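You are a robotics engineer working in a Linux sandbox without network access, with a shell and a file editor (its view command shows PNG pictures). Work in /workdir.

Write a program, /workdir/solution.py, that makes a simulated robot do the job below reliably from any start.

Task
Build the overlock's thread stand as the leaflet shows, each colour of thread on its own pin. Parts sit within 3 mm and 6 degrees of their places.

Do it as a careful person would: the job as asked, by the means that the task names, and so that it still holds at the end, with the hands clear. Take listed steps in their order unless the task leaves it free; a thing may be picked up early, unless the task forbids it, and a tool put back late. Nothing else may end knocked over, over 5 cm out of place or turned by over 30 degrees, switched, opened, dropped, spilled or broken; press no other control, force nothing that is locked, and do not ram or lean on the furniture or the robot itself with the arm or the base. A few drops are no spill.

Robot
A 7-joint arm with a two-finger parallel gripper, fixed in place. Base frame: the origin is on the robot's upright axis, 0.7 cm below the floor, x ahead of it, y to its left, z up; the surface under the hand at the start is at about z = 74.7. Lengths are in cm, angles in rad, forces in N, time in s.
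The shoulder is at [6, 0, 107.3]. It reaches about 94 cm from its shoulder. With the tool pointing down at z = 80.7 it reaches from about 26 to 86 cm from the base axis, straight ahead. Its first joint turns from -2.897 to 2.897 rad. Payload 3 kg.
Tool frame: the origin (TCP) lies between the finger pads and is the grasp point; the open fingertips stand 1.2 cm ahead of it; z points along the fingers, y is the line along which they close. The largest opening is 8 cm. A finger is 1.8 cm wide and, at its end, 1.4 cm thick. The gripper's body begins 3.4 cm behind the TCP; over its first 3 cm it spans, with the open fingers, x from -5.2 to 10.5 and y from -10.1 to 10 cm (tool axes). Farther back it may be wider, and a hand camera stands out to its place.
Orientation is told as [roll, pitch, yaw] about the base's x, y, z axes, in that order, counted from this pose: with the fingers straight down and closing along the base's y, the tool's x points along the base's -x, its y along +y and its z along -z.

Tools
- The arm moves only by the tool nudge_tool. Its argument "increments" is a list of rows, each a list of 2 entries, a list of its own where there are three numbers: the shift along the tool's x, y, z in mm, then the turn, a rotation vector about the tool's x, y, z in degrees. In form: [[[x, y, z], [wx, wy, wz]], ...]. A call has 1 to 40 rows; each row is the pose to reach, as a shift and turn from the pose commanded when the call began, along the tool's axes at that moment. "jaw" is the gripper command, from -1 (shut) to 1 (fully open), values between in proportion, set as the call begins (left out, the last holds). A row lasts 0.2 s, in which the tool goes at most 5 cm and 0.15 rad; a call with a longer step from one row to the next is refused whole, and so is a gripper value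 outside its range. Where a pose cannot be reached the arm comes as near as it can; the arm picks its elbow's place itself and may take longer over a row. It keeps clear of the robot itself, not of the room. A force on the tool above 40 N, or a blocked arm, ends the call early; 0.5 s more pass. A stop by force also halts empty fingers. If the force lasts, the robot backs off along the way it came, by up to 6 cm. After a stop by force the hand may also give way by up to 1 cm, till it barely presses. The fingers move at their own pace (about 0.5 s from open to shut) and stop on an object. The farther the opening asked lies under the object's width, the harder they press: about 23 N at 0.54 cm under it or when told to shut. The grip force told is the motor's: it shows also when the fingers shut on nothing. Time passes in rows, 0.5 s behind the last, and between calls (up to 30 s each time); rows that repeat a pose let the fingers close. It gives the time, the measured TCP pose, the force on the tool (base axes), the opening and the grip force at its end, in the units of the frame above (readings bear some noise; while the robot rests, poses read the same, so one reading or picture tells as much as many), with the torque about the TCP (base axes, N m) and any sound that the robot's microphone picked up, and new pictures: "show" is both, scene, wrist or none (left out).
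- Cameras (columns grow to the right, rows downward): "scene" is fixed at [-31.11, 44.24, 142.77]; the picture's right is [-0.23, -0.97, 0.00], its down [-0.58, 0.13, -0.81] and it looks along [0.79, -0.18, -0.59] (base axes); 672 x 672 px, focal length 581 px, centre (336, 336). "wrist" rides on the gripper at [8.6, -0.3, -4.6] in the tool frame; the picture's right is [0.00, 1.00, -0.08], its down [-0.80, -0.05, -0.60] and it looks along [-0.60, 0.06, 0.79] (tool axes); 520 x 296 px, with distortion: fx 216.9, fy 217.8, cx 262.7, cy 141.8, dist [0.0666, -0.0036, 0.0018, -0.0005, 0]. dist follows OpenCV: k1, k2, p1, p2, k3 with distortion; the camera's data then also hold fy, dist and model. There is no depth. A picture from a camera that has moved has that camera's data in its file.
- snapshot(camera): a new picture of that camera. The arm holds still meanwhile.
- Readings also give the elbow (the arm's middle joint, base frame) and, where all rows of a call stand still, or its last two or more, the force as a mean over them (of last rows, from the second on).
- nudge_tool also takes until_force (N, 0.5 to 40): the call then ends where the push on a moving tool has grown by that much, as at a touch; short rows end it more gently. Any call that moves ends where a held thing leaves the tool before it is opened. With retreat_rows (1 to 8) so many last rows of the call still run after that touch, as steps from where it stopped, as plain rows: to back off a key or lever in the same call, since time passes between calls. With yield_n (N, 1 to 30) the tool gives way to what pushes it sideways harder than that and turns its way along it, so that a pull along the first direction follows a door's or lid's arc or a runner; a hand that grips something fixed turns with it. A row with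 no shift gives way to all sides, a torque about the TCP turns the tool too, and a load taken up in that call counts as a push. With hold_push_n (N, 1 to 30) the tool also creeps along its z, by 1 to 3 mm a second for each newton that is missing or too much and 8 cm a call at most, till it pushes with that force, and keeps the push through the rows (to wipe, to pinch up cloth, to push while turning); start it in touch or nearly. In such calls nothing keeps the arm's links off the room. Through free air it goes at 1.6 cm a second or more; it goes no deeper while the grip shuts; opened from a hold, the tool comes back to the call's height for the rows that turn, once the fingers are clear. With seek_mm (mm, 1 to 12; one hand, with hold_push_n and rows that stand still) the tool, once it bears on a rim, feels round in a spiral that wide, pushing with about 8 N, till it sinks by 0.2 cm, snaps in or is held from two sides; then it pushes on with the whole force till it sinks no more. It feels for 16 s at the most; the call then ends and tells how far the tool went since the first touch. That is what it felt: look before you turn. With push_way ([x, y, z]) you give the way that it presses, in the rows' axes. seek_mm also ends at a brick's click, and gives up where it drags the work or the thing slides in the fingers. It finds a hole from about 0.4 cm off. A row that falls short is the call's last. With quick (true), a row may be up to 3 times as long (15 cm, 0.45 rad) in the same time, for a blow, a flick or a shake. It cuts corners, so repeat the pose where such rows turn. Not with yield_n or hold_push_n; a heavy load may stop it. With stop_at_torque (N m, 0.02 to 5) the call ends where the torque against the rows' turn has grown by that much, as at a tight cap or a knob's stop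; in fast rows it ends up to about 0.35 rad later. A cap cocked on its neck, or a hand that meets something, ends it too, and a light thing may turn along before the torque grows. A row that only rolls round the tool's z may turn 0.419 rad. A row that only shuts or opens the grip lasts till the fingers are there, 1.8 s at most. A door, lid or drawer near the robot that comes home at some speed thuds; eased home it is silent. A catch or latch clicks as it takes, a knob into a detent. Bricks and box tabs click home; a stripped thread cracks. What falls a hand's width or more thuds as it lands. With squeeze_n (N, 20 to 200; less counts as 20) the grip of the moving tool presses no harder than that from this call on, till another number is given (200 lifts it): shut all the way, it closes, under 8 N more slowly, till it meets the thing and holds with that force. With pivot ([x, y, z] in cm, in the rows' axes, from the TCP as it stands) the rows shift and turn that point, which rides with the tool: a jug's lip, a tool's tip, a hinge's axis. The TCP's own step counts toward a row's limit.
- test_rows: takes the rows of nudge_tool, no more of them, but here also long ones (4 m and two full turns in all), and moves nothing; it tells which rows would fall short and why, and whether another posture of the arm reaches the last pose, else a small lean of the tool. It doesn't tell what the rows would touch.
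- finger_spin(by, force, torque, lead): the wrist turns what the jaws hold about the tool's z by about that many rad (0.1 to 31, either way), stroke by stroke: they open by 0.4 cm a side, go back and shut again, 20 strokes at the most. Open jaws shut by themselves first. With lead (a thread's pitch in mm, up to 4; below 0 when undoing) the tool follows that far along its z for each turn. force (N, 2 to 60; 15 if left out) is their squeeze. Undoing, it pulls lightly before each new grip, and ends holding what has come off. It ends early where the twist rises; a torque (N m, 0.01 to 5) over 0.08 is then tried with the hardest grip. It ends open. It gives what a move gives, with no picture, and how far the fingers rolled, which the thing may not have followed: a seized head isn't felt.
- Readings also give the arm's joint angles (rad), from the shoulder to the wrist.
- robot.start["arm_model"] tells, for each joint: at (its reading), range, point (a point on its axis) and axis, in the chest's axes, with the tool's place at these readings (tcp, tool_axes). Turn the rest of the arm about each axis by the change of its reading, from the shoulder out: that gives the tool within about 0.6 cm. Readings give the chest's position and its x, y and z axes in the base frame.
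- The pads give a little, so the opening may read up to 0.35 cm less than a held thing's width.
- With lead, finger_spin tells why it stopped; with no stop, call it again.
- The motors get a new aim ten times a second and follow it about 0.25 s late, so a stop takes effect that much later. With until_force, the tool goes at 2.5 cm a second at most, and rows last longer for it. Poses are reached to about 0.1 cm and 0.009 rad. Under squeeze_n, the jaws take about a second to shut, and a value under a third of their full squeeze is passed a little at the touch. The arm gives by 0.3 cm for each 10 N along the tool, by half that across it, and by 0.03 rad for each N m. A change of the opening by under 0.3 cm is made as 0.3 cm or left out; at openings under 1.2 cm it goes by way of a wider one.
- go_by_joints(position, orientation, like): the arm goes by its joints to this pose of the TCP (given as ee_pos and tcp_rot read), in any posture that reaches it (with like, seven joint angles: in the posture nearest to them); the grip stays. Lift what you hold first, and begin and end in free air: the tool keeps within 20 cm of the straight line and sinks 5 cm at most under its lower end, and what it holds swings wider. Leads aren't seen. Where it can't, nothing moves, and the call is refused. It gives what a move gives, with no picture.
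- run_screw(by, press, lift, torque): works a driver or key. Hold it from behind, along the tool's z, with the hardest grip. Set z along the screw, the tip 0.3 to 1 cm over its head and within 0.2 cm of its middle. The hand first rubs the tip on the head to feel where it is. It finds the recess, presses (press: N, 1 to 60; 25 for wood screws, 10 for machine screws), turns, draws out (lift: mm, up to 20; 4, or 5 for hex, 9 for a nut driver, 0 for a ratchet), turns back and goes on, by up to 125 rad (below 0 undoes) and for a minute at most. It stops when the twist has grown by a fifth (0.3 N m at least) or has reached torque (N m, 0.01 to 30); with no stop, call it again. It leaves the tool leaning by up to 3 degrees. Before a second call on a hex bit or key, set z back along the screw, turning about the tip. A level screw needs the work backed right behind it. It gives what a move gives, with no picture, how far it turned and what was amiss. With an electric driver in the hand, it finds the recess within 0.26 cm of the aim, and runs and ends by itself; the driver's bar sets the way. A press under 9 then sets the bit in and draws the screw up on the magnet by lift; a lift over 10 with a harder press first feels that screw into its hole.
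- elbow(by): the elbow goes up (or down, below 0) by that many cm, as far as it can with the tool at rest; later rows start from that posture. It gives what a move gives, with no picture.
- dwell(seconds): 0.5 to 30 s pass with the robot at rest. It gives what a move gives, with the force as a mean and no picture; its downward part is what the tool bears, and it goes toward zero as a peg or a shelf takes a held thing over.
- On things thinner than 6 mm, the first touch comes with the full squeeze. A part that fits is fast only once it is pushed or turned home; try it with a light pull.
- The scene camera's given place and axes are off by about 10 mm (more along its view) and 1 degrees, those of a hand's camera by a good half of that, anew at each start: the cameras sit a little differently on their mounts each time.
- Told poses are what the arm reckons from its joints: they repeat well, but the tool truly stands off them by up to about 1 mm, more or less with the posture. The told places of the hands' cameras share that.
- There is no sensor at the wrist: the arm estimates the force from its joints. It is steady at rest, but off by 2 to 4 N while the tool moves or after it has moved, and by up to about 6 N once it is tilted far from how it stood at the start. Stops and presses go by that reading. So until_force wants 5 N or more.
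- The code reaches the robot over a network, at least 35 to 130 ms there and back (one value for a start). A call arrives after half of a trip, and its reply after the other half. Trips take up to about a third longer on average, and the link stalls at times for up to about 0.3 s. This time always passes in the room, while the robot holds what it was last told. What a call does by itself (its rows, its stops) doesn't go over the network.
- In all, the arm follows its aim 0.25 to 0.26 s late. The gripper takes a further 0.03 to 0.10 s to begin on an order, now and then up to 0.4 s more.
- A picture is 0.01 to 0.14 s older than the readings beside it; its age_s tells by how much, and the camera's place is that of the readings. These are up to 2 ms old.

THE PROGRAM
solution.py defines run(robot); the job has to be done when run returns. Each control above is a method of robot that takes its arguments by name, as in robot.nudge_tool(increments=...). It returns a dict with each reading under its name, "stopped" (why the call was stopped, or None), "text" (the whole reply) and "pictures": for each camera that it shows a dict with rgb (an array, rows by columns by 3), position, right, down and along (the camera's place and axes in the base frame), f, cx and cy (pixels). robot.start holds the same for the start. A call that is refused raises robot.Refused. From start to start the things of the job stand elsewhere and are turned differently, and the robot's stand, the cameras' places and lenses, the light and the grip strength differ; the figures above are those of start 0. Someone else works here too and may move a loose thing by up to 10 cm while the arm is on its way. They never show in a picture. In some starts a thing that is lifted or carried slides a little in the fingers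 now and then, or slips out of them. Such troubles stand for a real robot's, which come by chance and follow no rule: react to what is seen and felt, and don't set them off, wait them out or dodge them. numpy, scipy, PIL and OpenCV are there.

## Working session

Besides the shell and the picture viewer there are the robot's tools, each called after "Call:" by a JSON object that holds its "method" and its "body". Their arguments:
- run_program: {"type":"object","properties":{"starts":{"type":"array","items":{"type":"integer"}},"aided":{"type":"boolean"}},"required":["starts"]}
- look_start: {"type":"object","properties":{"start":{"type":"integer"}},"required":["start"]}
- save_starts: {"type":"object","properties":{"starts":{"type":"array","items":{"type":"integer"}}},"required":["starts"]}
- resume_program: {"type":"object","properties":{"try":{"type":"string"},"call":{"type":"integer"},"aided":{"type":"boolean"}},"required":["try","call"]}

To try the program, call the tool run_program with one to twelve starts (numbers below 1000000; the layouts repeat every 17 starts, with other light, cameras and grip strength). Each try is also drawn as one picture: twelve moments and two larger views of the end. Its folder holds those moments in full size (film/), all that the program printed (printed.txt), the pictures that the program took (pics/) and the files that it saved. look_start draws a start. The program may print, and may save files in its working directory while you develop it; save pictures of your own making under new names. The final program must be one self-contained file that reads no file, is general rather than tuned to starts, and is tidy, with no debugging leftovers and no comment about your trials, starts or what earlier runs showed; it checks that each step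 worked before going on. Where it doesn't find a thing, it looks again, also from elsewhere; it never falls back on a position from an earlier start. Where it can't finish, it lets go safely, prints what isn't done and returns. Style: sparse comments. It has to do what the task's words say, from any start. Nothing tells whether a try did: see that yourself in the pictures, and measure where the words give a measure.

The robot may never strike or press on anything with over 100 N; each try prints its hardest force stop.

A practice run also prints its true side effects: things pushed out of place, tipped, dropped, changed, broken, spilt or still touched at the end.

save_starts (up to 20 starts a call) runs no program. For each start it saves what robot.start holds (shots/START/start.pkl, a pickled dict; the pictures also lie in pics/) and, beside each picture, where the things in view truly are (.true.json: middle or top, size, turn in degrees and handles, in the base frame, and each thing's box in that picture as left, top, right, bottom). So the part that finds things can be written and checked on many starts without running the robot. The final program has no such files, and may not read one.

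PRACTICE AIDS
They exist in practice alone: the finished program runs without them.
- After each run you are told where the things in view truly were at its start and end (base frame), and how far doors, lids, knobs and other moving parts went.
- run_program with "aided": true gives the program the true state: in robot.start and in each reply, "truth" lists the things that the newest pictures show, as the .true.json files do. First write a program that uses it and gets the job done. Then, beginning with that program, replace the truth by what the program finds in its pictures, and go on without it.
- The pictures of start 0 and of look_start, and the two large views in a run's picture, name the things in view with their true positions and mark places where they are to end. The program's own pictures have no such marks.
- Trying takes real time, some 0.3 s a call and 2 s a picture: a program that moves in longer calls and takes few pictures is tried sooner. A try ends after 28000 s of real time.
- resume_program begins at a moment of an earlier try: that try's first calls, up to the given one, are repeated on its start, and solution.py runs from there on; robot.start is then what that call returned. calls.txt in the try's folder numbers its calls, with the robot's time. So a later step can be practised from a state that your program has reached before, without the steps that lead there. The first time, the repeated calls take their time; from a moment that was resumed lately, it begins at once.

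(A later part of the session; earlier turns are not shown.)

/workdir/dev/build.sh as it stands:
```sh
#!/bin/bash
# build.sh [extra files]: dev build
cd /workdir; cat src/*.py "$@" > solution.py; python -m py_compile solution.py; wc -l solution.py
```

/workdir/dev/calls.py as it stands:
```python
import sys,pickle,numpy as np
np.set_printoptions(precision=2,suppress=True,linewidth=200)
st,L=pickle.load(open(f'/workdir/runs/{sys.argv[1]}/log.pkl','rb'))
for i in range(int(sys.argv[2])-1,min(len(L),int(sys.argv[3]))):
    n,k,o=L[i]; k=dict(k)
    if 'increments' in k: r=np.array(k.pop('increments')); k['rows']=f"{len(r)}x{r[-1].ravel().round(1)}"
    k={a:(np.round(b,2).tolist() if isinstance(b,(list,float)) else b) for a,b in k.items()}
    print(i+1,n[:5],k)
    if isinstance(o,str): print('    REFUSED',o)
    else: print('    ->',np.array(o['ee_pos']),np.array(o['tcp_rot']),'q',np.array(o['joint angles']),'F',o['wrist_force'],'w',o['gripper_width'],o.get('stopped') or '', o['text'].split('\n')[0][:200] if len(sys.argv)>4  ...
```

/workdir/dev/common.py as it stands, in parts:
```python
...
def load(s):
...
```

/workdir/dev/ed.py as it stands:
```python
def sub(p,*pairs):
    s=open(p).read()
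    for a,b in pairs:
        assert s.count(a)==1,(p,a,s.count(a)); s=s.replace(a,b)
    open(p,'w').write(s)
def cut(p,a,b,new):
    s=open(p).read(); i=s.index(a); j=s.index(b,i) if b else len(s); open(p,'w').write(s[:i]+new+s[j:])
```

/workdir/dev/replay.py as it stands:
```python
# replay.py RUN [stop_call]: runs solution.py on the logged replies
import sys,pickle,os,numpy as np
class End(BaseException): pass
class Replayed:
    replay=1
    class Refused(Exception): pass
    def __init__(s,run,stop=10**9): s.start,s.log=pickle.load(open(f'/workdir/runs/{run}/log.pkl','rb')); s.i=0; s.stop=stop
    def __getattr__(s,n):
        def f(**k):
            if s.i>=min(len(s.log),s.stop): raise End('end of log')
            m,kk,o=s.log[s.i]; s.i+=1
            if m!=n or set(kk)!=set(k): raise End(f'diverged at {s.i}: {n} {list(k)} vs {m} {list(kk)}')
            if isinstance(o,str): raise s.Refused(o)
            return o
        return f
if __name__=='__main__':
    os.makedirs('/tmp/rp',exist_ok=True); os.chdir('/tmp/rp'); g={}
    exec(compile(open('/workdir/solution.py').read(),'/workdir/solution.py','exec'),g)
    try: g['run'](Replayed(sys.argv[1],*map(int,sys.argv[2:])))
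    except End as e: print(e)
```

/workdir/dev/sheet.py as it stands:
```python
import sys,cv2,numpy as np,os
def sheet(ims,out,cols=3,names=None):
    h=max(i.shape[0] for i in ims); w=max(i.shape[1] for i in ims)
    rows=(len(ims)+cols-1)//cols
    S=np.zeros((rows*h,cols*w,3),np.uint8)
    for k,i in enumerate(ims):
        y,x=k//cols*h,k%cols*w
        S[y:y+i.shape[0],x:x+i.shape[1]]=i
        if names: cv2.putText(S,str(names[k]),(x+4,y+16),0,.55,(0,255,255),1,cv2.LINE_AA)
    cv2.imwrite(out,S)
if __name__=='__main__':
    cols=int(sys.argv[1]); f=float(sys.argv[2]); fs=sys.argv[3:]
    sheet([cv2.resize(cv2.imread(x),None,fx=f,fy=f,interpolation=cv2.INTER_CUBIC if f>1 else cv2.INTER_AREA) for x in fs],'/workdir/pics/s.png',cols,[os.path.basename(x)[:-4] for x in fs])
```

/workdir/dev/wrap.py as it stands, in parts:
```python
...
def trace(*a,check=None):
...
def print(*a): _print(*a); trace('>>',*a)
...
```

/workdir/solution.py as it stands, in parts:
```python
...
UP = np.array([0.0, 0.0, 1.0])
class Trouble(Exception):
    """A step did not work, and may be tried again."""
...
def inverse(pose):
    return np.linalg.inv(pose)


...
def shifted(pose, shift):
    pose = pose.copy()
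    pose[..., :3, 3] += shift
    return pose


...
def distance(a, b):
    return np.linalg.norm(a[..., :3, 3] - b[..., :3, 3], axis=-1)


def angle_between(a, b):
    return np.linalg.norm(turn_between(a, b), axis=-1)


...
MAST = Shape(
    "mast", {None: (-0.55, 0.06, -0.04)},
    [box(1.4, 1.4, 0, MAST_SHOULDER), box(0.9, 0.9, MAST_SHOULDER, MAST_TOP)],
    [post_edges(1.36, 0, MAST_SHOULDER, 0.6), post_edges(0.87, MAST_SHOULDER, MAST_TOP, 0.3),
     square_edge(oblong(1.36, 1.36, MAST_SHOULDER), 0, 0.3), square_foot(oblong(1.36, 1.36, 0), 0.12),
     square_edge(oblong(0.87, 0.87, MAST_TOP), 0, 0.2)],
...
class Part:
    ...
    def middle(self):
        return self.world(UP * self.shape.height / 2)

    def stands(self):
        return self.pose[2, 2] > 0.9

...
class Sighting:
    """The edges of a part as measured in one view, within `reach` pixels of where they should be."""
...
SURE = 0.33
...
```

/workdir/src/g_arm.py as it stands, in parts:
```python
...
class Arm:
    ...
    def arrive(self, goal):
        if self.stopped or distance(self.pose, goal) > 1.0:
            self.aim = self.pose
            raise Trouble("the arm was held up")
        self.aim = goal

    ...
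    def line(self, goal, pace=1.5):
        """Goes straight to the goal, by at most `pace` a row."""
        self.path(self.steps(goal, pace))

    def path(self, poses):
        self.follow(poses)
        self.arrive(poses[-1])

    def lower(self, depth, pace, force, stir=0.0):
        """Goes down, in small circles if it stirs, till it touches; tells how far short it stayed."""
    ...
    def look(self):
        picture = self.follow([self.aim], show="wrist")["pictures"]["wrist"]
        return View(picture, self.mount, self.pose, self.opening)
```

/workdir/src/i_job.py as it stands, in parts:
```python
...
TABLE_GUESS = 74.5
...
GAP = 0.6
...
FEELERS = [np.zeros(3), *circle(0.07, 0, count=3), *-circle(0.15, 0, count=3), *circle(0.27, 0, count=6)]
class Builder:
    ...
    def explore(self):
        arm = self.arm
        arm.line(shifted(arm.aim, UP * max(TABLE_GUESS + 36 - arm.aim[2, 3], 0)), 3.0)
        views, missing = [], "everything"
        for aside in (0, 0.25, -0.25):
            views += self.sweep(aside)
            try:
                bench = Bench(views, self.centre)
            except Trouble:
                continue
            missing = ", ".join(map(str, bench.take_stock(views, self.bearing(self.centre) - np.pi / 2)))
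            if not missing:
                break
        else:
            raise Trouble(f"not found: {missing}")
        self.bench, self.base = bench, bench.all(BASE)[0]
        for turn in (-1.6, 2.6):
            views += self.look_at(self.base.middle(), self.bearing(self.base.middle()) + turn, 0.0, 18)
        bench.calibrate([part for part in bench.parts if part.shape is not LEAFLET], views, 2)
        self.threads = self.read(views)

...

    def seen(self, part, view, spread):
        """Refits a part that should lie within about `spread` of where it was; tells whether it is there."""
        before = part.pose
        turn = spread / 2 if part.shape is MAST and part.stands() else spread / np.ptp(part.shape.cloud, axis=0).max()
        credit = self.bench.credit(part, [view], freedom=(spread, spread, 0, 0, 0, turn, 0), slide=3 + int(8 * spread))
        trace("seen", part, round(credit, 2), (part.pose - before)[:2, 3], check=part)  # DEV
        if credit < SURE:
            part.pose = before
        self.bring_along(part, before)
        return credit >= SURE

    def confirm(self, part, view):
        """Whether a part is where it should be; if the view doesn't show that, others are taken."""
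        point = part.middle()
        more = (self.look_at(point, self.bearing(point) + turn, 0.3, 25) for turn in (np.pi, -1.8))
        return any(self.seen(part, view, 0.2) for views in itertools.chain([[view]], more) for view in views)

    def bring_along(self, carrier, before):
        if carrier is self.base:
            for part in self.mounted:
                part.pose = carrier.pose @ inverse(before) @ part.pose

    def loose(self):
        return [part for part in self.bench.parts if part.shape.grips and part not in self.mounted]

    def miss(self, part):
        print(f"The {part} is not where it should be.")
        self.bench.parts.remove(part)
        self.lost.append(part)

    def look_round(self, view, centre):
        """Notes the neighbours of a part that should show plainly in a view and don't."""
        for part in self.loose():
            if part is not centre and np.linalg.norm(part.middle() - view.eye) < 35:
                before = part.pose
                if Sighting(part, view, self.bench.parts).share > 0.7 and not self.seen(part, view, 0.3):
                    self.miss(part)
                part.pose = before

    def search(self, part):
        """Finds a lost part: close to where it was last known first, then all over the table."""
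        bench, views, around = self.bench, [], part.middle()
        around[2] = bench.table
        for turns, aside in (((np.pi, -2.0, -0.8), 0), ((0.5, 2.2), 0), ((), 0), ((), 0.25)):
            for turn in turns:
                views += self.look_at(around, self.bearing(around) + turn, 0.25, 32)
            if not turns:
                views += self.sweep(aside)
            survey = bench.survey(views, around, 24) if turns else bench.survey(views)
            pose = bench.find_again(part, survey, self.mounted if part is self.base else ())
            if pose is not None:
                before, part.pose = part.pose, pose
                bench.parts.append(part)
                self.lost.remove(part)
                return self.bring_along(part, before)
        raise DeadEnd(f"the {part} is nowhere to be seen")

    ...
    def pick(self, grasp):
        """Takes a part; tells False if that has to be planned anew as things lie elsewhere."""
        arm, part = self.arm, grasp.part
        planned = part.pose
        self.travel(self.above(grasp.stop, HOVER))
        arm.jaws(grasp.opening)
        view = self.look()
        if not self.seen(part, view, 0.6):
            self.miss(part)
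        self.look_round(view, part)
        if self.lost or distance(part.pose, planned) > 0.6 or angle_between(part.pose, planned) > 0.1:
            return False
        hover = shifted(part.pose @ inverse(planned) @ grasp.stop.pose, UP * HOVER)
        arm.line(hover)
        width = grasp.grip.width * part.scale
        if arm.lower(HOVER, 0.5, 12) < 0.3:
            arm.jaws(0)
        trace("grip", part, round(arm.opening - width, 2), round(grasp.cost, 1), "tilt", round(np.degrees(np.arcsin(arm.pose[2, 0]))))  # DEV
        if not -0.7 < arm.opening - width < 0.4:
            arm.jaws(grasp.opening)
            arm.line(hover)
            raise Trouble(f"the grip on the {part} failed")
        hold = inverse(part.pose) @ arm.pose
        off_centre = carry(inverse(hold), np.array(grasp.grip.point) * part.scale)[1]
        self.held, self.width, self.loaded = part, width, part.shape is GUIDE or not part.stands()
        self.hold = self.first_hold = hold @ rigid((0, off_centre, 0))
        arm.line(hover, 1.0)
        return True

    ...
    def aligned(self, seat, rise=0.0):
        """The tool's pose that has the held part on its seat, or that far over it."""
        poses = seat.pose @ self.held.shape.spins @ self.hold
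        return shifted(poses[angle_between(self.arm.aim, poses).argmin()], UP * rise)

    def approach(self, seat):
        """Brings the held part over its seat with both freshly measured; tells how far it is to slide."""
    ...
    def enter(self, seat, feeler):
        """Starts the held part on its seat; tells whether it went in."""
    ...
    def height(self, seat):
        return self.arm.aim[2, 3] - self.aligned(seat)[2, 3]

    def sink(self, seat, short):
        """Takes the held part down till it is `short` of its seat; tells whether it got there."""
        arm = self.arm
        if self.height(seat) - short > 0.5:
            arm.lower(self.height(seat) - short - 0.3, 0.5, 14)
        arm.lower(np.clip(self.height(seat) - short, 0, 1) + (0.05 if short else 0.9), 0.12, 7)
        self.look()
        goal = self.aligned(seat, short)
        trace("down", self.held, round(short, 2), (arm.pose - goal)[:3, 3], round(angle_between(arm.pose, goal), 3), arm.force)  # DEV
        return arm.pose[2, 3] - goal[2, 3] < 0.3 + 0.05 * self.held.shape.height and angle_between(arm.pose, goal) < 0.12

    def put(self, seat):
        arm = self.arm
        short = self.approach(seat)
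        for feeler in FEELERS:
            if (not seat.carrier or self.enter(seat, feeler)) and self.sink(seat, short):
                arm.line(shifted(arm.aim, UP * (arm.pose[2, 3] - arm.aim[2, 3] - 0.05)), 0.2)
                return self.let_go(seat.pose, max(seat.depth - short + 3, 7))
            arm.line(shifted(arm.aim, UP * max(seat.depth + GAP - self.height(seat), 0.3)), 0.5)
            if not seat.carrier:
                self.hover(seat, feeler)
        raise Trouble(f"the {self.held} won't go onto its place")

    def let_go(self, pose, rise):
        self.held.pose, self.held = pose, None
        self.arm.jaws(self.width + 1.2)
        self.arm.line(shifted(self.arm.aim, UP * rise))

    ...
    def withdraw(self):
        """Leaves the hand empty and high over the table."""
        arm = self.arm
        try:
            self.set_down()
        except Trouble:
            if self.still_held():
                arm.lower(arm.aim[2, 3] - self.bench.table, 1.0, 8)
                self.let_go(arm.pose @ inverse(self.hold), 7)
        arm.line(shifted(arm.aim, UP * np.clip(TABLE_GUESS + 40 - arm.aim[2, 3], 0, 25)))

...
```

```bash
cd /workdir/dev; python - <<'E'
from ed import *
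J='/workdir/src/i_job.py'
cut(J,'    def seen(','    def confirm(','''    def refit(self, part, view, spread):
        """How well a view bears out a part within about `spread` of where it was, and its pose there."""
        before = part.pose
        turn = spread / 2 if part.shape is MAST and part.stands() else spread / np.ptp(part.shape.cloud, axis=0).max()
        credit = self.bench.credit(part, [view], freedom=(spread, spread, 0, 0, 0, turn, 0), slide=3 + int(8 * spread))
        trace("seen", part, round(credit, 2), (part.pose - before)[:2, 3], check=part)  # DEV
        pose, part.pose = part.pose, before
        return credit, pose

    def seen(self, part, view, spread):
        credit, pose = self.refit(part, view, spread)
        if credit > SURE:
            self.relocate(part, pose)
        return credit > SURE

    def gone(self, part, view):
        """Whether a part should show plainly in a view and doesn't."""
        sighting = Sighting(part, view, self.bench.parts)
        return (sighting.share > 0.7 or len(sighting.edges) > 50) and self.refit(part, view, 0.3)[0] < 0.7 * SURE

''')
cut(J,'    def bring_along(','    def loose(','''    def relocate(self, part, pose):
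        for rider in self.mounted if part is self.base else ():
            rider.pose = pose @ inverse(part.pose) @ rider.pose
        part.pose = pose

''')
cut(J,'    def look_round(','    def search(','')
sub(J,('''                before, part.pose = part.pose, pose
                bench.parts.append(part)
                self.lost.remove(part)
                return self.bring_along(part, before)''','''                bench.parts.append(part)
                self.lost.remove(part)
                return self.relocate(part, pose)'''),
('''        self.look_round(view, part)
''','''        for other in self.loose():
            if other is not part and np.linalg.norm(other.middle() - view.eye) < 35 and self.gone(other, view):
                self.miss(other)
'''))
cut(J,'    def sink(','    def let_go(','''    def sink(self, seat, short):
        """Takes the held part down till it is `short` of its seat; tells whether it got there."""
        arm, leeway = self.arm, 0.3 + 0.05 * self.held.shape.height
        if self.height(seat) - short > 0.5:
            arm.lower(self.height(seat) - short - 0.3, 0.5, 14)
        arm.lower(np.clip(self.height(seat) - short, 0, 1) + (0.05 if short else leeway + 0.25), 0.12, 7)
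        view = self.look()
        goal = self.aligned(seat, short)
        trace("down", self.held, round(short, 2), (arm.pose - goal)[:3, 3], round(angle_between(arm.pose, goal), 3), arm.force)  # DEV
        there = abs(arm.pose[2, 3] - goal[2, 3]) < leeway and angle_between(arm.pose, goal) < 0.12
        return there and not (seat.carrier and self.gone(seat.carrier, view))

    def put(self, seat):
        arm = self.arm
        short = self.approach(seat)
        for feeler in FEELERS if seat.carrier else FEELERS[:3]:
            entered = not seat.carrier or self.enter(seat, feeler)
            if entered and self.sink(seat, short):
                arm.rise(arm.pose[2, 3] - arm.aim[2, 3] - 0.05, 0.2)
                return self.let_go(seat.pose, max(seat.depth - short + 3, 7))
            arm.rise(max(seat.depth + GAP - self.height(seat), 0.3), 0.5)
            if entered:
                short = self.approach(seat)
        raise Trouble(f"the {self.held} won't go onto its place")

''')
sub(J,('''        self.arm.line(shifted(self.arm.aim, UP * rise))''','''        self.arm.rise(rise)'''),
('''        arm.line(shifted(arm.aim, UP * max(TABLE_GUESS + 36 - arm.aim[2, 3], 0)), 3.0)''','''        arm.rise(max(TABLE_GUESS + 36 - arm.aim[2, 3], 0), 3.0)'''),
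('''        arm.line(shifted(arm.aim, UP * np.clip(TABLE_GUESS + 40 - arm.aim[2, 3], 0, 25)))''','''        arm.rise(np.clip(TABLE_GUESS + 40 - arm.aim[2, 3], 0, 25))'''))
sub('/workdir/src/g_arm.py',('''    def path(self''','''    def rise(self, height, pace=1.5):
        self.line(shifted(self.aim, UP * height), pace)

    def path(self'''),('if self.stopped or distance(self.pose, goal) > 1.0:','if self.stopped or distance(self.pose, goal) > 1.0 or angle_between(self.pose, goal) > 0.15:'))
E
cd ..; dev/build.sh dev/wrap.py; python -m pyflakes solution.py 2>/dev/null | head
```

```text
1713 solution.py
```

Call:
{"method": "run_program", "body": {"starts": [20,22,25,29,21,23,24,27], "aided": true}}

```text
start 20: the program ran to its end; ended at 703 s after 432 calls; force stops 0; side effects: none; picture: runs/016_start20/film.png
truly, at the start (base frame, cm): thread stand base middle [54.4, 35.8, 77.4], turned -53.0 degrees; cone dish middle [20.4, 30.8, 73.7], turned 143.0 degrees; cone adapter middle [45.4, 8.9, 75.2], turned -119.0 degrees; overlock cone middle [68.5, 0.0, 77.9], turned 104.0 degrees; cone dish middle [34.6, 20.8, 73.7], turned 115.0 degrees; cone adapter middle [27.0, 43.3, 75.2], turned -40.0 degrees; overlock cone middle [55.3, -3.0, 77.9], turned 56.0 degrees; cone dish middle [37.4, 51.2, 73.7], turned 76.0 degrees; cone adapter middle [34.2, 35.5, 75.2], turned 178.0 degrees; overlock cone middle [74.5, -12.6, 77.9], turned -120.0 degrees; cone dish middle [11.6, 42.3, 73.7], turned -42.0 degrees; cone adapter middle [60.9, 2.3, 75.2], turned -29.0 degrees; overlock cone middle [41.8, 15.2, 77.9], turned 105.0 degrees; square mast middle [74.1, 17.6, 84.4], turned 43.0 degrees; thread guide arm middle [49.8, 20.4, 74.2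], turned -44.0 degrees; mast block middle [74.1, 17.6, 74.6], turned -48.0 degrees
truly, at the end (base frame, cm): thread stand base middle [54.4, 35.8, 77.4], turned -53.0 degrees; cone dish middle [45.9, 43.9, 75.1], turned 151.0 degrees; overlock cone middle [46.0, 43.9, 79.7], turned 111.0 degrees; cone dish middle [59.9, 25.6, 75.1], turned 123.0 degrees; overlock cone middle [50.6, 37.7, 79.7], turned -12.0 degrees; cone dish middle [55.2, 31.7, 75.1], turned -170.0 degrees; overlock cone middle [55.2, 31.7, 79.7], turned 145.0 degrees; cone dish middle [50.6, 37.8, 75.1], turned -35.0 degrees; overlock cone middle [59.9, 25.5, 79.7], turned -157.0 degrees; square mast middle [54.8, 43.2, 77.1], turned 40.0 degrees; thread guide arm middle [49.8, 20.4, 74.2], turned -44.0 degrees; leaflet middle [59.2, 60.8, 86.8], turned -52.0 degrees
The leaflet shows: yellow, blue, red, white
Trying again, as the grip on the red cone failed.
The red cone is not where it should be.
The mast has slipped out.
The mast is not where it should be.
Stopped, as the mast can't be reached. Not done: mast, guide arm.

start 22: the program ran to its end; ended at 743 s after 425 calls; force stops 0; side effects: none; picture: runs/016_start22/film.png
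truly, at the start (base frame, cm): thread stand base middle [70.2, 29.4, 78.0], turned -65.0 degrees; cone dish middle [51.1, 40.7, 74.2], turned 66.0 degrees; cone adapter middle [41.1, 52.8, 75.7], turned 165.0 degrees; overlock cone middle [86.3, -16.3, 78.6], turned -124.0 degrees; cone dish middle [34.9, 40.3, 74.2], turned -36.0 degrees; cone adapter middle [32.1, 51.3, 75.7], turned 90.0 degrees; overlock cone middle [43.3, 18.4, 78.6], turned -30.0 degrees; cone dish middle [40.2, 25.7, 74.2], turned 6.0 degrees; cone adapter middle [70.8, -0.1, 75.7], turned -26.0 degrees; overlock cone middle [90.4, 7.8, 78.6], turned 59.0 degrees; cone dish middle [54.9, 55.6, 74.2], turned -50.0 degrees; cone adapter middle [50.3, 32.4, 75.7], turned 17.0 degrees; overlock cone middle [58.5, 0.0, 78.6], turned 113.0 degrees; square mast middle [80.1, 5.3, 85.6], turned 142.0 degrees; thread guide arm middle [61.6, 17.0, 74.7], turned -38.0 degrees; mast block middle [80.1, 5.3, 75.1], turned -38.0 degrees
truly, at the end (base frame, cm): thread stand base middle [70.3, 29.4, 78.0], turned -65.0 degrees; cone dish middle [70.3, 24.9, 75.6], turned 62.0 degrees; overlock cone middle [63.4, 39.5, 80.5], turned 141.0 degrees; cone dish middle [63.3, 39.7, 75.6], turned -42.0 degrees; overlock cone middle [66.8, 32.3, 80.5], turned -125.0 degrees; cone dish middle [73.7, 17.5, 75.6], turned 2.0 degrees; overlock cone middle [70.2, 25.0, 80.5], turned -157.0 degrees; cone dish middle [66.8, 32.2, 75.6], turned -55.0 degrees; overlock cone middle [73.8, 17.6, 80.5], turned 19.0 degrees; square mast middle [77.0, 9.1, 75.2], turned 147.0 degrees; thread guide arm middle [61.6, 17.0, 74.7], turned -38.0 degrees; leaflet middle [74.8, 59.2, 87.5], turned -54.0 degrees
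The leaflet shows: yellow, blue, red, white
The mast has slipped out.
The mast is not where it should be.
Stopped, as the mast can't be reached. Not done: mast, guide arm.

start 25: the program ran to its end; ended at 691 s after 410 calls; force stops 0; side effects: none; picture: runs/016_start25/film.png
truly, at the start (base frame, cm): thread stand base middle [55.8, 59.4, 78.4], turned -35.0 degrees; cone dish middle [5.3, 56.6, 74.6], turned 24.0 degrees; cone adapter middle [25.0, 73.9, 76.1], turned -92.0 degrees; overlock cone middle [78.7, 21.0, 79.0], turned 74.0 degrees; cone dish middle [33.3, 39.1, 74.6], turned -115.0 degrees; cone adapter middle [20.5, 44.2, 76.1], turned 77.0 degrees; overlock cone middle [72.3, 37.5, 79.0], turned 61.0 degrees; cone dish middle [34.3, 82.0, 74.6], turned 57.0 degrees; cone adapter middle [47.8, 29.2, 76.1], turned 17.0 degrees; overlock cone middle [65.5, 29.2, 79.0], turned 84.0 degrees; cone dish middle [16.6, 73.4, 74.6], turned 177.0 degrees; cone adapter middle [32.3, 67.0, 76.1], turned 18.0 degrees; overlock cone middle [61.2, 19.9, 79.0], turned -160.0 degrees; square mast middle [82.5, 49.7, 85.9], turned 108.0 degrees; thread guide arm middle [47.2, 46.0, 75.1], turned -42.0 degrees
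truly, at the end (base frame, cm): thread stand base middle [55.8, 59.4, 78.4], turned -35.0 degrees; cone dish middle [51.4, 60.2, 76.0], turned 19.0 degrees; overlock cone middle [44.8, 64.8, 80.9], turned -51.0 degrees; cone dish middle [44.8, 64.8, 76.0], turned -118.0 degrees; overlock cone middle [51.4, 60.2, 80.9], turned 70.0 degrees; cone dish middle [64.7, 50.8, 76.0], turned 7.0 degrees; overlock cone middle [58.0, 55.5, 80.9], turned -146.0 degrees; cone dish middle [58.0, 55.5, 76.0], turned 172.0 degrees; overlock cone middle [64.9, 50.8, 80.9], turned 104.0 degrees; square mast middle [58.0, 62.5, 86.6], turned 145.0 degrees; thread guide arm middle [56.2, 59.9, 96.2], turned -35.0 degrees
The leaflet shows: yellow, red, blue, white
The thread stand is built.

start 29: the program ran to its end; ended at 679 s after 399 calls; force stops 0; side effects: none; picture: runs/016_start29/film.png
truly, at the start (base frame, cm): thread stand base middle [13.9, 76.4, 77.3], turned 148.0 degrees; cone dish middle [3.7, 58.4, 73.9], turned -43.0 degrees; cone adapter middle [22.7, 39.0, 75.3], turned -16.0 degrees; overlock cone middle [39.5, 62.9, 77.9], turned 86.0 degrees; cone dish middle [-5.9, 80.3, 73.9], turned 50.0 degrees; cone adapter middle [6.9, 68.0, 75.3], turned 49.0 degrees; overlock cone middle [61.4, 52.1, 77.9], turned 22.0 degrees; cone dish middle [-7.4, 58.1, 73.9], turned 91.0 degrees; cone adapter middle [14.0, 43.7, 75.3], turned 159.0 degrees; overlock cone middle [38.3, 55.0, 77.9], turned 28.0 degrees; cone dish middle [-2.7, 71.5, 73.9], turned -153.0 degrees; cone adapter middle [21.7, 47.8, 75.3], turned 14.0 degrees; overlock cone middle [63.8, 33.9, 77.9], turned -115.0 degrees; square mast middle [49.5, 49.8, 84.0], turned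 55.0 degrees; thread guide arm middle [23.2, 57.8, 74.4], turned -40.0 degrees; mast block middle [49.5, 49.8, 74.8], turned -26.0 degrees
truly, at the end (base frame, cm): thread stand base middle [13.9, 76.4, 77.3], turned 148.0 degrees; cone dish middle [24.0, 72.0, 75.2], turned -46.0 degrees; overlock cone middle [24.0, 72.1, 79.5], turned -96.0 degrees; cone dish middle [5.7, 83.6, 75.2], turned 108.0 degrees; overlock cone middle [17.8, 75.9, 79.5], turned 154.0 degrees; cone dish middle [17.9, 75.9, 75.2], turned 88.0 degrees; overlock cone middle [11.7, 79.7, 79.5], turned -140.0 degrees; cone dish middle [11.8, 79.9, 75.2], turned -155.0 degrees; overlock cone middle [5.7, 83.7, 79.5], turned -73.0 degrees; square mast middle [12.2, 73.5, 84.6], turned 58.0 degrees; thread guide arm middle [13.7, 75.9, 93.1], turned 148.0 degrees
The leaflet shows: yellow, red, blue, white
The thread stand is built.

start 21: the program ran to its end; ended at 745 s after 439 calls; force stops 0; side effects: none; picture: runs/016_start21/film.png
truly, at the start (base frame, cm): thread stand base middle [45.9, 65.7, 77.5], turned -52.0 degrees; cone dish middle [23.4, 49.3, 73.9], turned 18.0 degrees; cone adapter middle [21.8, 60.7, 75.3], turned 173.0 degrees; overlock cone middle [64.3, 20.4, 78.0], turned -130.0 degrees; cone dish middle [13.6, 51.9, 73.9], turned 14.0 degrees; cone adapter middle [23.8, 66.0, 75.3], turned 45.0 degrees; overlock cone middle [56.1, 42.9, 78.0], turned 47.0 degrees; cone dish middle [5.0, 66.8, 73.9], turned 61.0 degrees; cone adapter middle [36.2, 44.2, 75.3], turned 14.0 degrees; overlock cone middle [59.8, 31.3, 78.0], turned -76.0 degrees; cone dish middle [25.8, 79.2, 73.9], turned 76.0 degrees; cone adapter middle [71.3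, 47.2, 75.3], turned -142.0 degrees; overlock cone middle [49.3, 30.5, 78.0], turned 70.0 degrees; square mast middle [68.1, 56.7, 84.6], turned -14.0 degrees; thread guide arm middle [38.7, 52.2, 74.4], turned -28.0 degrees
truly, at the end (base frame, cm): thread stand base middle [45.9, 65.7, 77.5], turned -52.0 degrees; cone dish middle [37.4, 73.6, 75.2], turned 11.0 degrees; overlock cone middle [37.4, 73.8, 79.8], turned -139.0 degrees; cone dish middle [42.1, 67.6, 75.2], turned 9.0 degrees; overlock cone middle [42.1, 67.6, 79.8], turned 99.0 degrees; cone dish middle [46.8, 61.5, 75.2], turned 53.0 degrees; overlock cone middle [46.8, 61.5, 79.8], turned 172.0 degrees; cone dish middle [51.5, 55.5, 75.2], turned 9.0 degrees; overlock cone middle [51.5, 55.5, 79.8], turned 34.0 degrees; square mast middle [48.7, 67.8, 85.2], turned -52.0 degrees; thread guide arm middle [46.4, 66.0, 94.3], turned -52.0 degrees
The leaflet shows: yellow, red, blue, white
Trying again, as the grip on the adapter failed.
The adapter is not where it should be.
The adapter has slipped out.
Trying again, as the arm was held up.
The adapter is not where it should be.
The thread stand is built.

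start 23: the program ran to its end; ended at 746 s after 419 calls; force stops 0; side effects: none; picture: runs/016_start23/film.png
truly, at the start (base frame, cm): thread stand base middle [51.8, 43.5, 78.9], turned -43.0 degrees; cone dish middle [20.7, 66.9, 75.2], turned -149.0 degrees; cone adapter middle [34.6, 17.5, 76.7], turned 26.0 degrees; overlock cone middle [25.6, 33.6, 79.5], turned -136.0 degrees; cone dish middle [5.8, 52.5, 75.2], turned -9.0 degrees; cone adapter middle [33.8, 46.0, 76.7], turned -4.0 degrees; overlock cone middle [44.7, 24.2, 79.5], turned -90.0 degrees; cone dish middle [28.3, 55.0, 75.2], turned 52.0 degrees; cone adapter middle [66.9, 4.6, 76.7], turned -140.0 degrees; overlock cone middle [58.3, 9.7, 79.5], turned -16.0 degrees; cone dish middle [40.5, 71.9, 75.2], turned 127.0 degrees; cone adapter middle [55.1, -1.5, 76.7], turned 63.0 degrees; overlock cone middle [73.7, 31.9, 79.5], turned 97.0 degrees; square mast middle [68.3, 21.8, 86.2], turned 65.0 degrees; thread guide arm middle [45.0, 34.0, 75.7], turned -31.0 degrees; mast block middle [68.3, 21.8, 76.1], turned -34.0 degrees
truly, at the end (base frame, cm): thread stand base middle [51.8, 43.5, 78.9], turned -43.0 degrees; cone dish middle [53.4, 39.4, 76.6], turned -146.0 degrees; overlock cone middle [42.0, 50.3, 81.3], turned -134.0 degrees; cone dish middle [41.9, 50.3, 76.6], turned -7.0 degrees; overlock cone middle [47.6, 44.9, 81.3], turned -41.0 degrees; cone dish middle [47.7, 44.9, 76.6], turned 54.0 degrees; overlock cone middle [53.4, 39.5, 81.3], turned -90.0 degrees; cone dish middle [59.1, 33.9, 76.6], turned -157.0 degrees; overlock cone middle [59.1, 34.1, 81.3], turned 21.0 degrees; square mast middle [54.3, 46.2, 86.8], turned 137.0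 degrees; thread guide arm middle [52.2, 44.0, 96.2], turned -43.0 degrees
The leaflet shows: yellow, red, blue, white
The thread stand is built.

start 24: the program ran to its end; ended at 714 s after 433 calls; force stops 0; side effects: none; picture: runs/016_start24/film.png
truly, at the start (base frame, cm): thread stand base middle [41.6, 61.3, 79.3], turned -44.0 degrees; cone dish middle [19.9, 74.4, 75.4], turned -170.0 degrees; cone adapter middle [21.8, 46.6, 77.0], turned -76.0 degrees; overlock cone middle [39.8, 32.6, 79.9], turned -152.0 degrees; cone dish middle [6.1, 71.3, 75.4], turned 63.0 degrees; cone adapter middle [20.3, 37.7, 77.0], turned 177.0 degrees; overlock cone middle [54.9, 27.3, 79.9], turned -59.0 degrees; cone dish middle [2.1, 53.0, 75.4], turned -29.0 degrees; cone adapter middle [56.3, 18.2, 77.0], turned 65.0 degrees; overlock cone middle [33.1, 40.8, 79.9], turned 72.0 degrees; cone dish middle [13.5, 43.1, 75.4], turned 91.0 degrees; cone adapter middle [51.5, 37.5, 77.0], turned 101.0 degrees; overlock cone middle [73.0, 40.7, 79.9], turned -21.0 degrees; square mast middle [63.8, 48.4, 86.9], turned 124.0 degrees; thread guide arm middle [34.2, 50.8, 76.0], turned -41.0 degrees
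truly, at the end (base frame, cm): thread stand base middle [41.6, 61.3, 79.3], turned -44.0 degrees; cone dish middle [43.2, 57.0, 76.9], turned -169.0 degrees; overlock cone middle [31.4, 68.6, 81.8], turned -152.0 degrees; cone dish middle [37.3, 62.8, 76.9], turned 154.0 degrees; overlock cone middle [37.3, 62.8, 81.8], turned -29.0 degrees; cone dish middle [31.4, 68.5, 76.9], turned -28.0 degrees; overlock cone middle [43.2, 57.1, 81.8], turned 148.0 degrees; cone dish middle [49.1, 51.3, 76.9], turned 94.0 degrees; overlock cone middle [49.1, 51.4, 81.8], turned 70.0 degrees; square mast middle [44.3, 64.0, 87.5], turned 136.0 degrees; thread guide arm middle [42.1, 61.7, 97.2], turned -44.0 degrees; leaflet middle [38.4, 88.4, 87.4], turned -33.0 degrees
The leaflet shows: yellow, red, blue, white
Trying again, as the grip on the dish failed.
The dish is not where it should be.
The thread stand is built.

start 27: the program ran to its end; ended at 744 s after 435 calls; force stops 0; side effects: none; picture: runs/016_start27/film.png
truly, at the start (base frame, cm): thread stand base middle [74.4, 23.8, 78.0], turned -67.0 degrees; cone dish middle [49.0, 38.5, 74.1], turned 131.0 degrees; cone adapter middle [40.7, 30.4, 75.7], turned 89.0 degrees; overlock cone middle [79.1, -9.7, 78.6], turned 100.0 degrees; cone dish middle [33.6, 44.8, 74.1], turned -34.0 degrees; cone adapter middle [78.2, 3.3, 75.7], turned -144.0 degrees; overlock cone middle [92.4, 19.6, 78.6], turned -99.0 degrees; cone dish middle [56.3, 46.7, 74.1], turned -40.0 degrees; cone adapter middle [55.4, 0.5, 75.7], turned -68.0 degrees; overlock cone middle [51.7, 14.5, 78.6], turned 34.0 degrees; cone dish middle [45.4, 23.8, 74.1], turned 116.0 degrees; cone adapter middle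 [89.4, -9.9, 75.7], turned -12.0 degrees; overlock cone middle [70.5, -13.0, 78.6], turned -130.0 degrees; square mast middle [90.4, 3.3, 85.6], turned 47.0 degrees; thread guide arm middle [62.8, 17.6, 74.6], turned -47.0 degrees
truly, at the end (base frame, cm): thread stand base middle [74.4, 23.8, 78.0], turned -67.0 degrees; cone dish middle [74.2, 19.3, 75.6], turned 124.0 degrees; overlock cone middle [67.7, 34.4, 80.5], turned 93.0 degrees; cone dish middle [70.9, 26.8, 75.6], turned -40.0 degrees; overlock cone middle [70.9, 26.8, 80.5], turned 120.0 degrees; cone dish middle [77.5, 11.7, 75.6], turned -46.0 degrees; overlock cone middle [74.2, 19.3, 80.5], turned 29.0 degrees; cone dish middle [67.6, 34.4, 75.6], turned 108.0 degrees; overlock cone middle [77.5, 11.7, 80.5], turned -167.0 degrees; square mast middle [77.9, 25.4, 86.3], turned 113.0 degrees; thread guide arm middle [74.9, 24.1, 96.1], turned -67.0 degrees
The leaflet shows: yellow, red, blue, white
The blue cone has slipped out.
The blue cone is not where it should be.
The thread stand is built.
```

```bash
cd /workdir; for s in 20 22; do echo == $s; grep -E "STOP|SOUND|>>|SLID|mast" runs/016_start$s/log.txt | cut -c1-150; done; for s in 21 23 24 25 27 29; do echo == $s;  grep -E "STOP|SOUND|SLID|REFUS|lying|enter.* 0\.[3-9]. \[" runs/016_start$s/log.txt | cut -c1-120; done
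```

```text
== 20
49 found mast's block [74.01 17.57 73.23] 0.83 0.73 
55 >> The leaflet shows: yellow, blue, red, white
68 hold dish 0.05 0.6 85 SLID 11 | err [-0.09  0.01 -0.06] tilt 0.6/1
222 hold adapter 0.39 0.46 26 SLID 8 | err [ 0.01 -0.02  0.03] tilt 0.0/0
266 hold white cone 0.47 0.55 32 SLID 8 | err [0.   0.04 0.06] tilt 0.2/0
328 >> Trying again, as the grip on the red cone failed.
330 >> The red cone is not where it should be.
385 seen mast 0.68 [-0.05 -0.05] | err [-0.08 -0.03 -0.03] tilt 0.0/0 yaw 2.4
388 grip mast -0.04 0.1 tilt 0
390 STOP the held thing left the tool; the commanded pose is now the measured one
391 >> The mast has slipped out.
393 >> The mast is not where it should be.
399 found mast's block [72.81 18.93 73.19] 0.59 0.39 
406 found mast's block [74.05 17.57 73.19] 0.9 0.37 
431 found mast's block [74.03 17.59 73.19] 0.92 0.71 
431 found mast [ 94.68 -25.23  73.19] 0.39 0.56 
431 >> Stopped, as the mast can't be reached. Not done: mast, guide arm.
== 22
50 found mast's block [80.07  5.27 73.66] 0.85 0.6 
56 >> The leaflet shows: yellow, blue, red, white
148 hold dish 0.08 0.54 56 SLID 11 | err [ 0.02 -0.03  0.07] tilt 0.2/0
158 hold dish 0.34 0.43 57 SLID 9 | err [ 0.09 -0.02 -0.22] tilt 0.3/5
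326 hold yellow cone 0.64 0.67 37 SLID 8 | err [-0.02  0.03 -0.1 ] tilt 0.3/0
340 seen mast 0.58 [-0.    0.01] | err [-0.01 -0.01 -0.04] tilt 0.0/0 yaw 5.5
343 grip mast -0.04 0.1 tilt 0
346 hold mast 0.84 0.84 67  0 | err [-0.03  0.04 -0.03] tilt 0.3/0 yaw -0.5
349 hold mast 0.68 0.69 67 SLID 5 | err [0.04 0.06 0.32] tilt 0.2/1 yaw -0.5
349 down mast 0 [0.14 0.02 0.27] 0.004 [-0.3 -0.3  1.6]
353 seen mast 0.78 [-0.01  0.01] | err [0.02 0.04 0.05] tilt 0.0/0 yaw 0.2
380 seen mast 0.81 [-0.03 -0.11] | err [-0.01 -0.07  0.05] tilt 0.0/0 yaw 0.3
383 grip mast -0.01 0.1 tilt 0
386 STOP the held thing left the tool; the commanded pose is now the measured one
386 SOUND heard: thud
387 SOUND heard: thud
387 >> The mast has slipped out.
389 >> The mast is not where it should be.
395 found mast's block [80.37  5.34 73.62] 0.92 0.49 
400 found mast's block [80.37  5.34 73.62] 0.93 0.54 
424 found mast's block [80.37  5.34 73.62] 0.93 0.57 
424 found mast [ 72.55 -33.42  74.36] 0.37 0.27 lying
424 >> Stopped, as the mast can't be reached. Not done: mast, guide arm.
== 21
96 enter dish 0.78 [-1.5 -1.   1.2] [0. 0. 0.]
103 hold dish 0.33 0.47 78 SLID 37 | err [ 0.12 -0.02  0.08] tilt 3.6/4
123 enter dish 0.8 [-0.3  1.1  0.5] [0. 0. 0.]
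217 enter adapter 0.03 [0.4 0.8 0.3] [0. 0. 0.]
257 STOP stopped in row 7: the held thing left the tool; the commanded pose is now the measured one
257 SOUND heard: thud
327 hold yellow cone 0.61 0.66 37 SLID 9 | err [ 0.1  -0.06  0.1 ] tilt 0.3/0
432 hold guide arm 0.37 0.61 81 SLID 36 | err [ 0.14 -0.    0.13] tilt 1.9/2 yaw -0.1
== 23
73 enter dish 0.74 [ 0.8  1.  -1. ] [0. 0. 0.]
146 hold dish 0.05 0.54 73 SLID 11 | err [-0.   -0.07  0.06] tilt 0.3/0
151 enter dish 0.81 [ 1.9  0.6 -2.3] [0. 0. 0.]
159 enter dish 0.06 [0.8 1.4 0.8] [-0.03  0.06  0.  ]
231 enter adapter 0.76 [ 2.3  0.4 -1.4] [0. 0. 0.]
235 enter adapter 0.0 [-0.5 -2.6  0.3] [0.07 0.   0.  ]
258 enter adapter 0.02 [ 2.6 -0.5  0.5] [0. 0. 0.]
299 hold red cone 0.7 0.75 39 SLID 9 | err [ 0.03 -0.05  0.17] tilt 0.3/1
307 hold red cone 0.43 0.67 39 SLID 11 | err [ 0.06 -0.13  0.13] tilt 0.1/0
== 24
80 enter dish 0.76 [1.2 0.2 0.2] [0. 0. 0.]
83 hold dish 0.23 0.25 86 SLID 37 | err [0.03 0.08 0.  ] tilt 4.1/4
86 enter dish -0.01 [ 0.7 -0.3  0.4] [0.07 0.   0.  ]
263 enter adapter 0.03 [1.4 0.4 0.5] [0. 0. 0.]
330 enter red cone 0.01 [ 0.1 -0.2  0.6] [0. 0. 0.]
375 hold mast 0.82 0.83 75 SLID 7 | err [ 0.05 -0.03 -0.18] tilt 0.1/0 yaw -0.0
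379 enter mast -0.01 [ 2.4 -0.4  0.7] [0. 0. 0.]
415 enter guide arm 0.93 [ 1.1 -0.5 13.9] [0. 0. 0.]
== 25
70 hold dish 0.06 0.37 60 SLID 10 | err [-0.01 -0.02 -0.  ] tilt 0.2/0
75 enter dish 0.72 [-0.1 -2.7  1.2] [0. 0. 0.]
175 enter adapter 0.64 [ 0.2 -6.1  8.6] [0. 0. 0.]
201 hold adapter 0.4 0.55 14 SLID 10 | err [ 0.05 -0.01  0.12] tilt 0.1/0
344 enter red cone -0.02 [ 2.7 -1.7  0.8] [0. 0. 0.]
== 27
71 hold dish 0.04 0.57 78 SLID 10 | err [ 0.07 -0.1   0.04] tilt 0.1/0
76 enter dish 0.76 [-1.3 -0.3 -0.5] [0. 0. 0.]
83 hold dish 0.13 0.38 77 SLID 37 | err [ 0.05 -0.11 -0.06] tilt 5.1/5
103 enter dish 0.73 [-2.1 -1.4  2.2] [0. 0. 0.]
107 enter dish 0.71 [ 0.1 -0.8  1.1] [0.07 0.   0.  ]
111 enter dish 0.01 [-0.3  0.1  0.5] [-0.03  0.06  0.  ]
134 enter dish 0.73 [0.3 0.3 1.1] [0. 0. 0.]
139 hold dish 0.49 0.51 83 SLID 6 | err [-0.01 -0.05 -0.06] tilt 0.5/1
140 enter dish -0.01 [0.4 0.6 0.4] [0.07 0.   0.  ]
163 enter dish 0.78 [-1.6  0.9  1.3] [0. 0. 0.]
192 enter adapter 0.71 [0.6 0.  1.5] [0. 0. 0.]
242 enter adapter 0.04 [ 0.5 -0.1  0.7] [0. 0. 0.]
306 STOP stopped in row 5: the held thing left the tool; the commanded pose is now the measured one
306 SOUND heard: thud
348 hold white cone 0.61 0.63 39 SLID 6 | err [ 0.03 -0.06  0.1 ] tilt 0.4/1
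372 enter yellow cone 0.03 [-1.   0.6  0.5] [0. 0. 0.]
424 enter guide arm 0.01 [0.6 1.2 0.8] [0. 0. 0.]
== 29
19 REFUSED go_by_joints it found no way there; nothing moved
97 enter dish -0.04 [-0.6  2.8  0.4] [0. 0. 0.]
140 hold dish 0.4 0.41 86 SLID 6 | err [-0.08 -0.01 -0.11] tilt 0.3/0
242 enter adapter -0.05 [-0.1  2.6  0.5] [0. 0. 0.]
332 hold red cone 0.76 0.82 35 SLID 6 | err [-0.03  0.01  0.09] tilt 0.1/0
359 enter mast 0.01 [-0.9  2.2  0.6] [0. 0. 0.]
```

```bash
cd /workdir; python dev/calls.py 016_start20 388 391 t | cut -c1-230; python dev/calls.py 016_start22 383 387 t| cut -c1-230; python - <<'E'
import pickle,glob
for f in sorted(glob.glob('/workdir/runs/01[36]*/log.pkl'))+sorted(glob.glob('/workdir/runs/009*/log.pkl')):
    st,L=pickle.load(open(f,'rb')); g=None; n=0
    for i,(m,k,o) in enumerate(L):
        if isinstance(o,str): continue
        if k.get('jaw')==-1 and o['gripper_width']>.5 and g is None: g=o; n+=1
        if k.get('jaw',-1)>-1: g=None
        if o.get('stopped') and 'left the tool' in o['stopped']: print(f[14:25],i+1,'grip#',n,'w',g['gripper_width'],'F',g['gripper_force'],'dt',round(o['time']-g['time'],1),'moved',[round(a-b,1) for a,b in zip(o['ee_pos'],g['ee_pos'])],'w after',o['gripper_width'])
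E
ls runs/016_start20/pics | tail -40 | grep png | tr '\n' ' '; ls runs/016_start22/pics | tail -40 | grep png | tr '\n' ' '
```

```text
388 nudge {'jaw': -1.0, 'rows': '1x[-0.  0.  0. -0. -0. -0.]'}
    -> [74.03 17.62 92.13] [0.   0.   0.79] q [ 0.24  0.63  0.02  1.55 -0.01  0.96 -0.53] F [-0.8, 0.5, 2.0] w 1.33  time: 627.2
389 nudge {'rows': '9x[  0.  -0. -80.   0.   0.  -0.]'}
    -> [ 74.09  17.6  100.14] [ 0.   -0.    0.79] q [ 0.23  0.54  0.03  1.48 -0.01  1.12 -0.53] F [-0.4, 1.3, -3.0] w 1.33  time: 629.5
390 go_by {'position': [57.46, 38.18, 99.47], 'orientation': [0.0, 0.0, 0.65], 'like': [0.64, 0.35, 0.0, 1.8, 0.0, 0.99, -0.01]}
    -> [58.46 37.48 99.65] [-0.01 -0.    0.66] q [ 0.63  0.36 -0.01  1.78 -0.01  1.   -0.03] F [-0.9, 2.4, -1.4] w 0.0 the held thing left the tool; the commanded pose is now the measured one time: 631.2
391 nudge {'jaw': -1.0, 'rows': '1x[ 0. -0.  0. -0. -0.  0.]'}
    -> [58.56 37.34 99.63] [-0.01 -0.    0.65] q [ 0.63  0.36 -0.01  1.78 -0.01  1.   -0.03] F [0.0, 0.8, -2.1] w 0.0  time: 632.0
383 nudge {'jaw': -1.0, 'rows': '1x[ 0.  0.  0.  0.  0. -0.]'}
    -> [ 69.61 -11.73  93.02] [-0.    0.    1.41] q [-0.18  0.45  0.    1.82 -0.    0.87 -1.58] F [-0.8, 0.5, 0.9] w 1.46  time: 667.9
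384 nudge {'rows': '9x[ -0.   0. -80.   0.  -0.  -0.]'}
    -> [ 69.58 -11.76 101.02] [-0.    0.    1.41] q [-0.19  0.35  0.01  1.76 -0.01  1.03 -1.58] F [-2.0, 0.2, -0.6] w 1.46  time: 670.3
385 nudge {'rows': '5x[  -0.    0. -126.    0.    0.   -0.]'}
    -> [ 69.56 -11.81 113.65] [-0.    0.    1.41] q [-0.19  0.28  0.01  1.54 -0.01  1.33 -1.59] F [0.0, -0.9, -1.5] w 1.46  time: 672.1
386 go_by {'position': [74.1, 31.21, 113.62], 'orientation': [-0.0, 0.0, 0.43], 'like': [0.43, 0.8, -0.0, 0.69, -0.0, 1.65, -0.0]}
    -> [ 74.27  -1.3  114.4 ] [ 0.   -0.01  1.16] q [-0.06  0.41  0.05  1.32 -0.01  1.41 -1.18] F [0.5, 7.1, -0.2] w 0.0 the held thing left the tool; the commanded pose is now the measured one time: 673.7
387 nudge {'jaw': -1.0, 'rows': '1x[-0.  0.  0.  0.  0.  0.]'}
    -> [ 74.13  -2.03 114.47] [-0.    0.    1.15] q [-0.06  0.41  0.04  1.32 -0.02  1.41 -1.17] F [-2.3, -0.8, 0.2] w 0.0  time: 674.5
013_start22 399 grip# 12 w 4.15 F 39.0 dt 4.2 moved [-1.8, 0.4, 19.1] w after 0.0
013_start25 300 grip# 10 w 4.17 F 23.4 dt 1.7 moved [-0.0, -0.0, 5.2] w after 0.0
013_start25 407 grip# 14 w 4.17 F 23.0 dt 1.5 moved [-0.0, -0.0, 4.6] w after 0.0
013_start31 272 grip# 10 w 3.97 F 34.5 dt 2.5 moved [-0.0, -0.0, 8.0] w after 0.0
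016_start20 390 grip# 14 w 1.33 F 44.4 dt 4.0 moved [-15.6, 19.9, 7.5] w after 0.0
016_start21 257 grip# 8 w 2.34 F 20.0 dt 4.6 moved [-1.6, -1.1, 27.7] w after 0.0
016_start22 386 grip# 14 w 1.46 F 39.3 dt 5.8 moved [4.7, 10.4, 21.4] w after 0.0
016_start27 306 grip# 10 w 4.23 F 30.4 dt 4.0 moved [-0.1, -0.0, 20.3] w after 0.0
009_start18 63 grip# 1 w 6.16 F 19.6 dt 1.4 moved [0.0, -0.0, 3.7] w after 0.0
423_wrist.png 427_wrist.png 432_wrist.png 442_wrist.png 445_wrist.png 447_wrist.png 449_wrist.png 454_wrist.png 457_wrist.png 459_wrist.png 461_wrist.png 463_wrist.png 466_wrist.png 468_wrist.png 470_wrist.png 472_wrist.png 474_wrist.png 476_wrist.png 478_wrist.png 480_wrist.png 420_wrist.png 424_wrist.png 427_wrist.png 439_wrist.png 441_wrist.png 443_wrist.png 445_wrist.png 448_wrist.png 451_wrist.png 453_wrist.png 455_wrist.png 457_wrist.png 459_wrist.png 461_wrist.png 463_wrist.png 465_wrist.png 467_wrist.png 469_wrist.png 471_wrist.png 473_wrist.png 
```

```bash
cd /workdir; cat dev/restate.py; python dev/sheet.py 3 1 runs/016_start20/pics/{445,447,449}_wrist.png runs/016_start22/pics/{441,443,445}_wrist.png
```

```text
import sys,os,pickle; sys.path.insert(0,'/workdir/dev')
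from replay import *
run=sys.argv[1]; os.makedirs('/tmp/rp'+run,exist_ok=True); os.chdir('/tmp/rp'+run); g={}
w=open('/workdir/dev/wrap.py').read()
exec(open(f'/workdir/runs/{run}/solution.py').read()+w[w.index('_STATES={}'):],g)
try: g['run'](Replayed(run,430))
except End as e: print(e)
pickle.dump(g['_STATES'],open(f'/workdir/runs/{run}/states.pkl','wb')); print(len(g['_STATES']))
```

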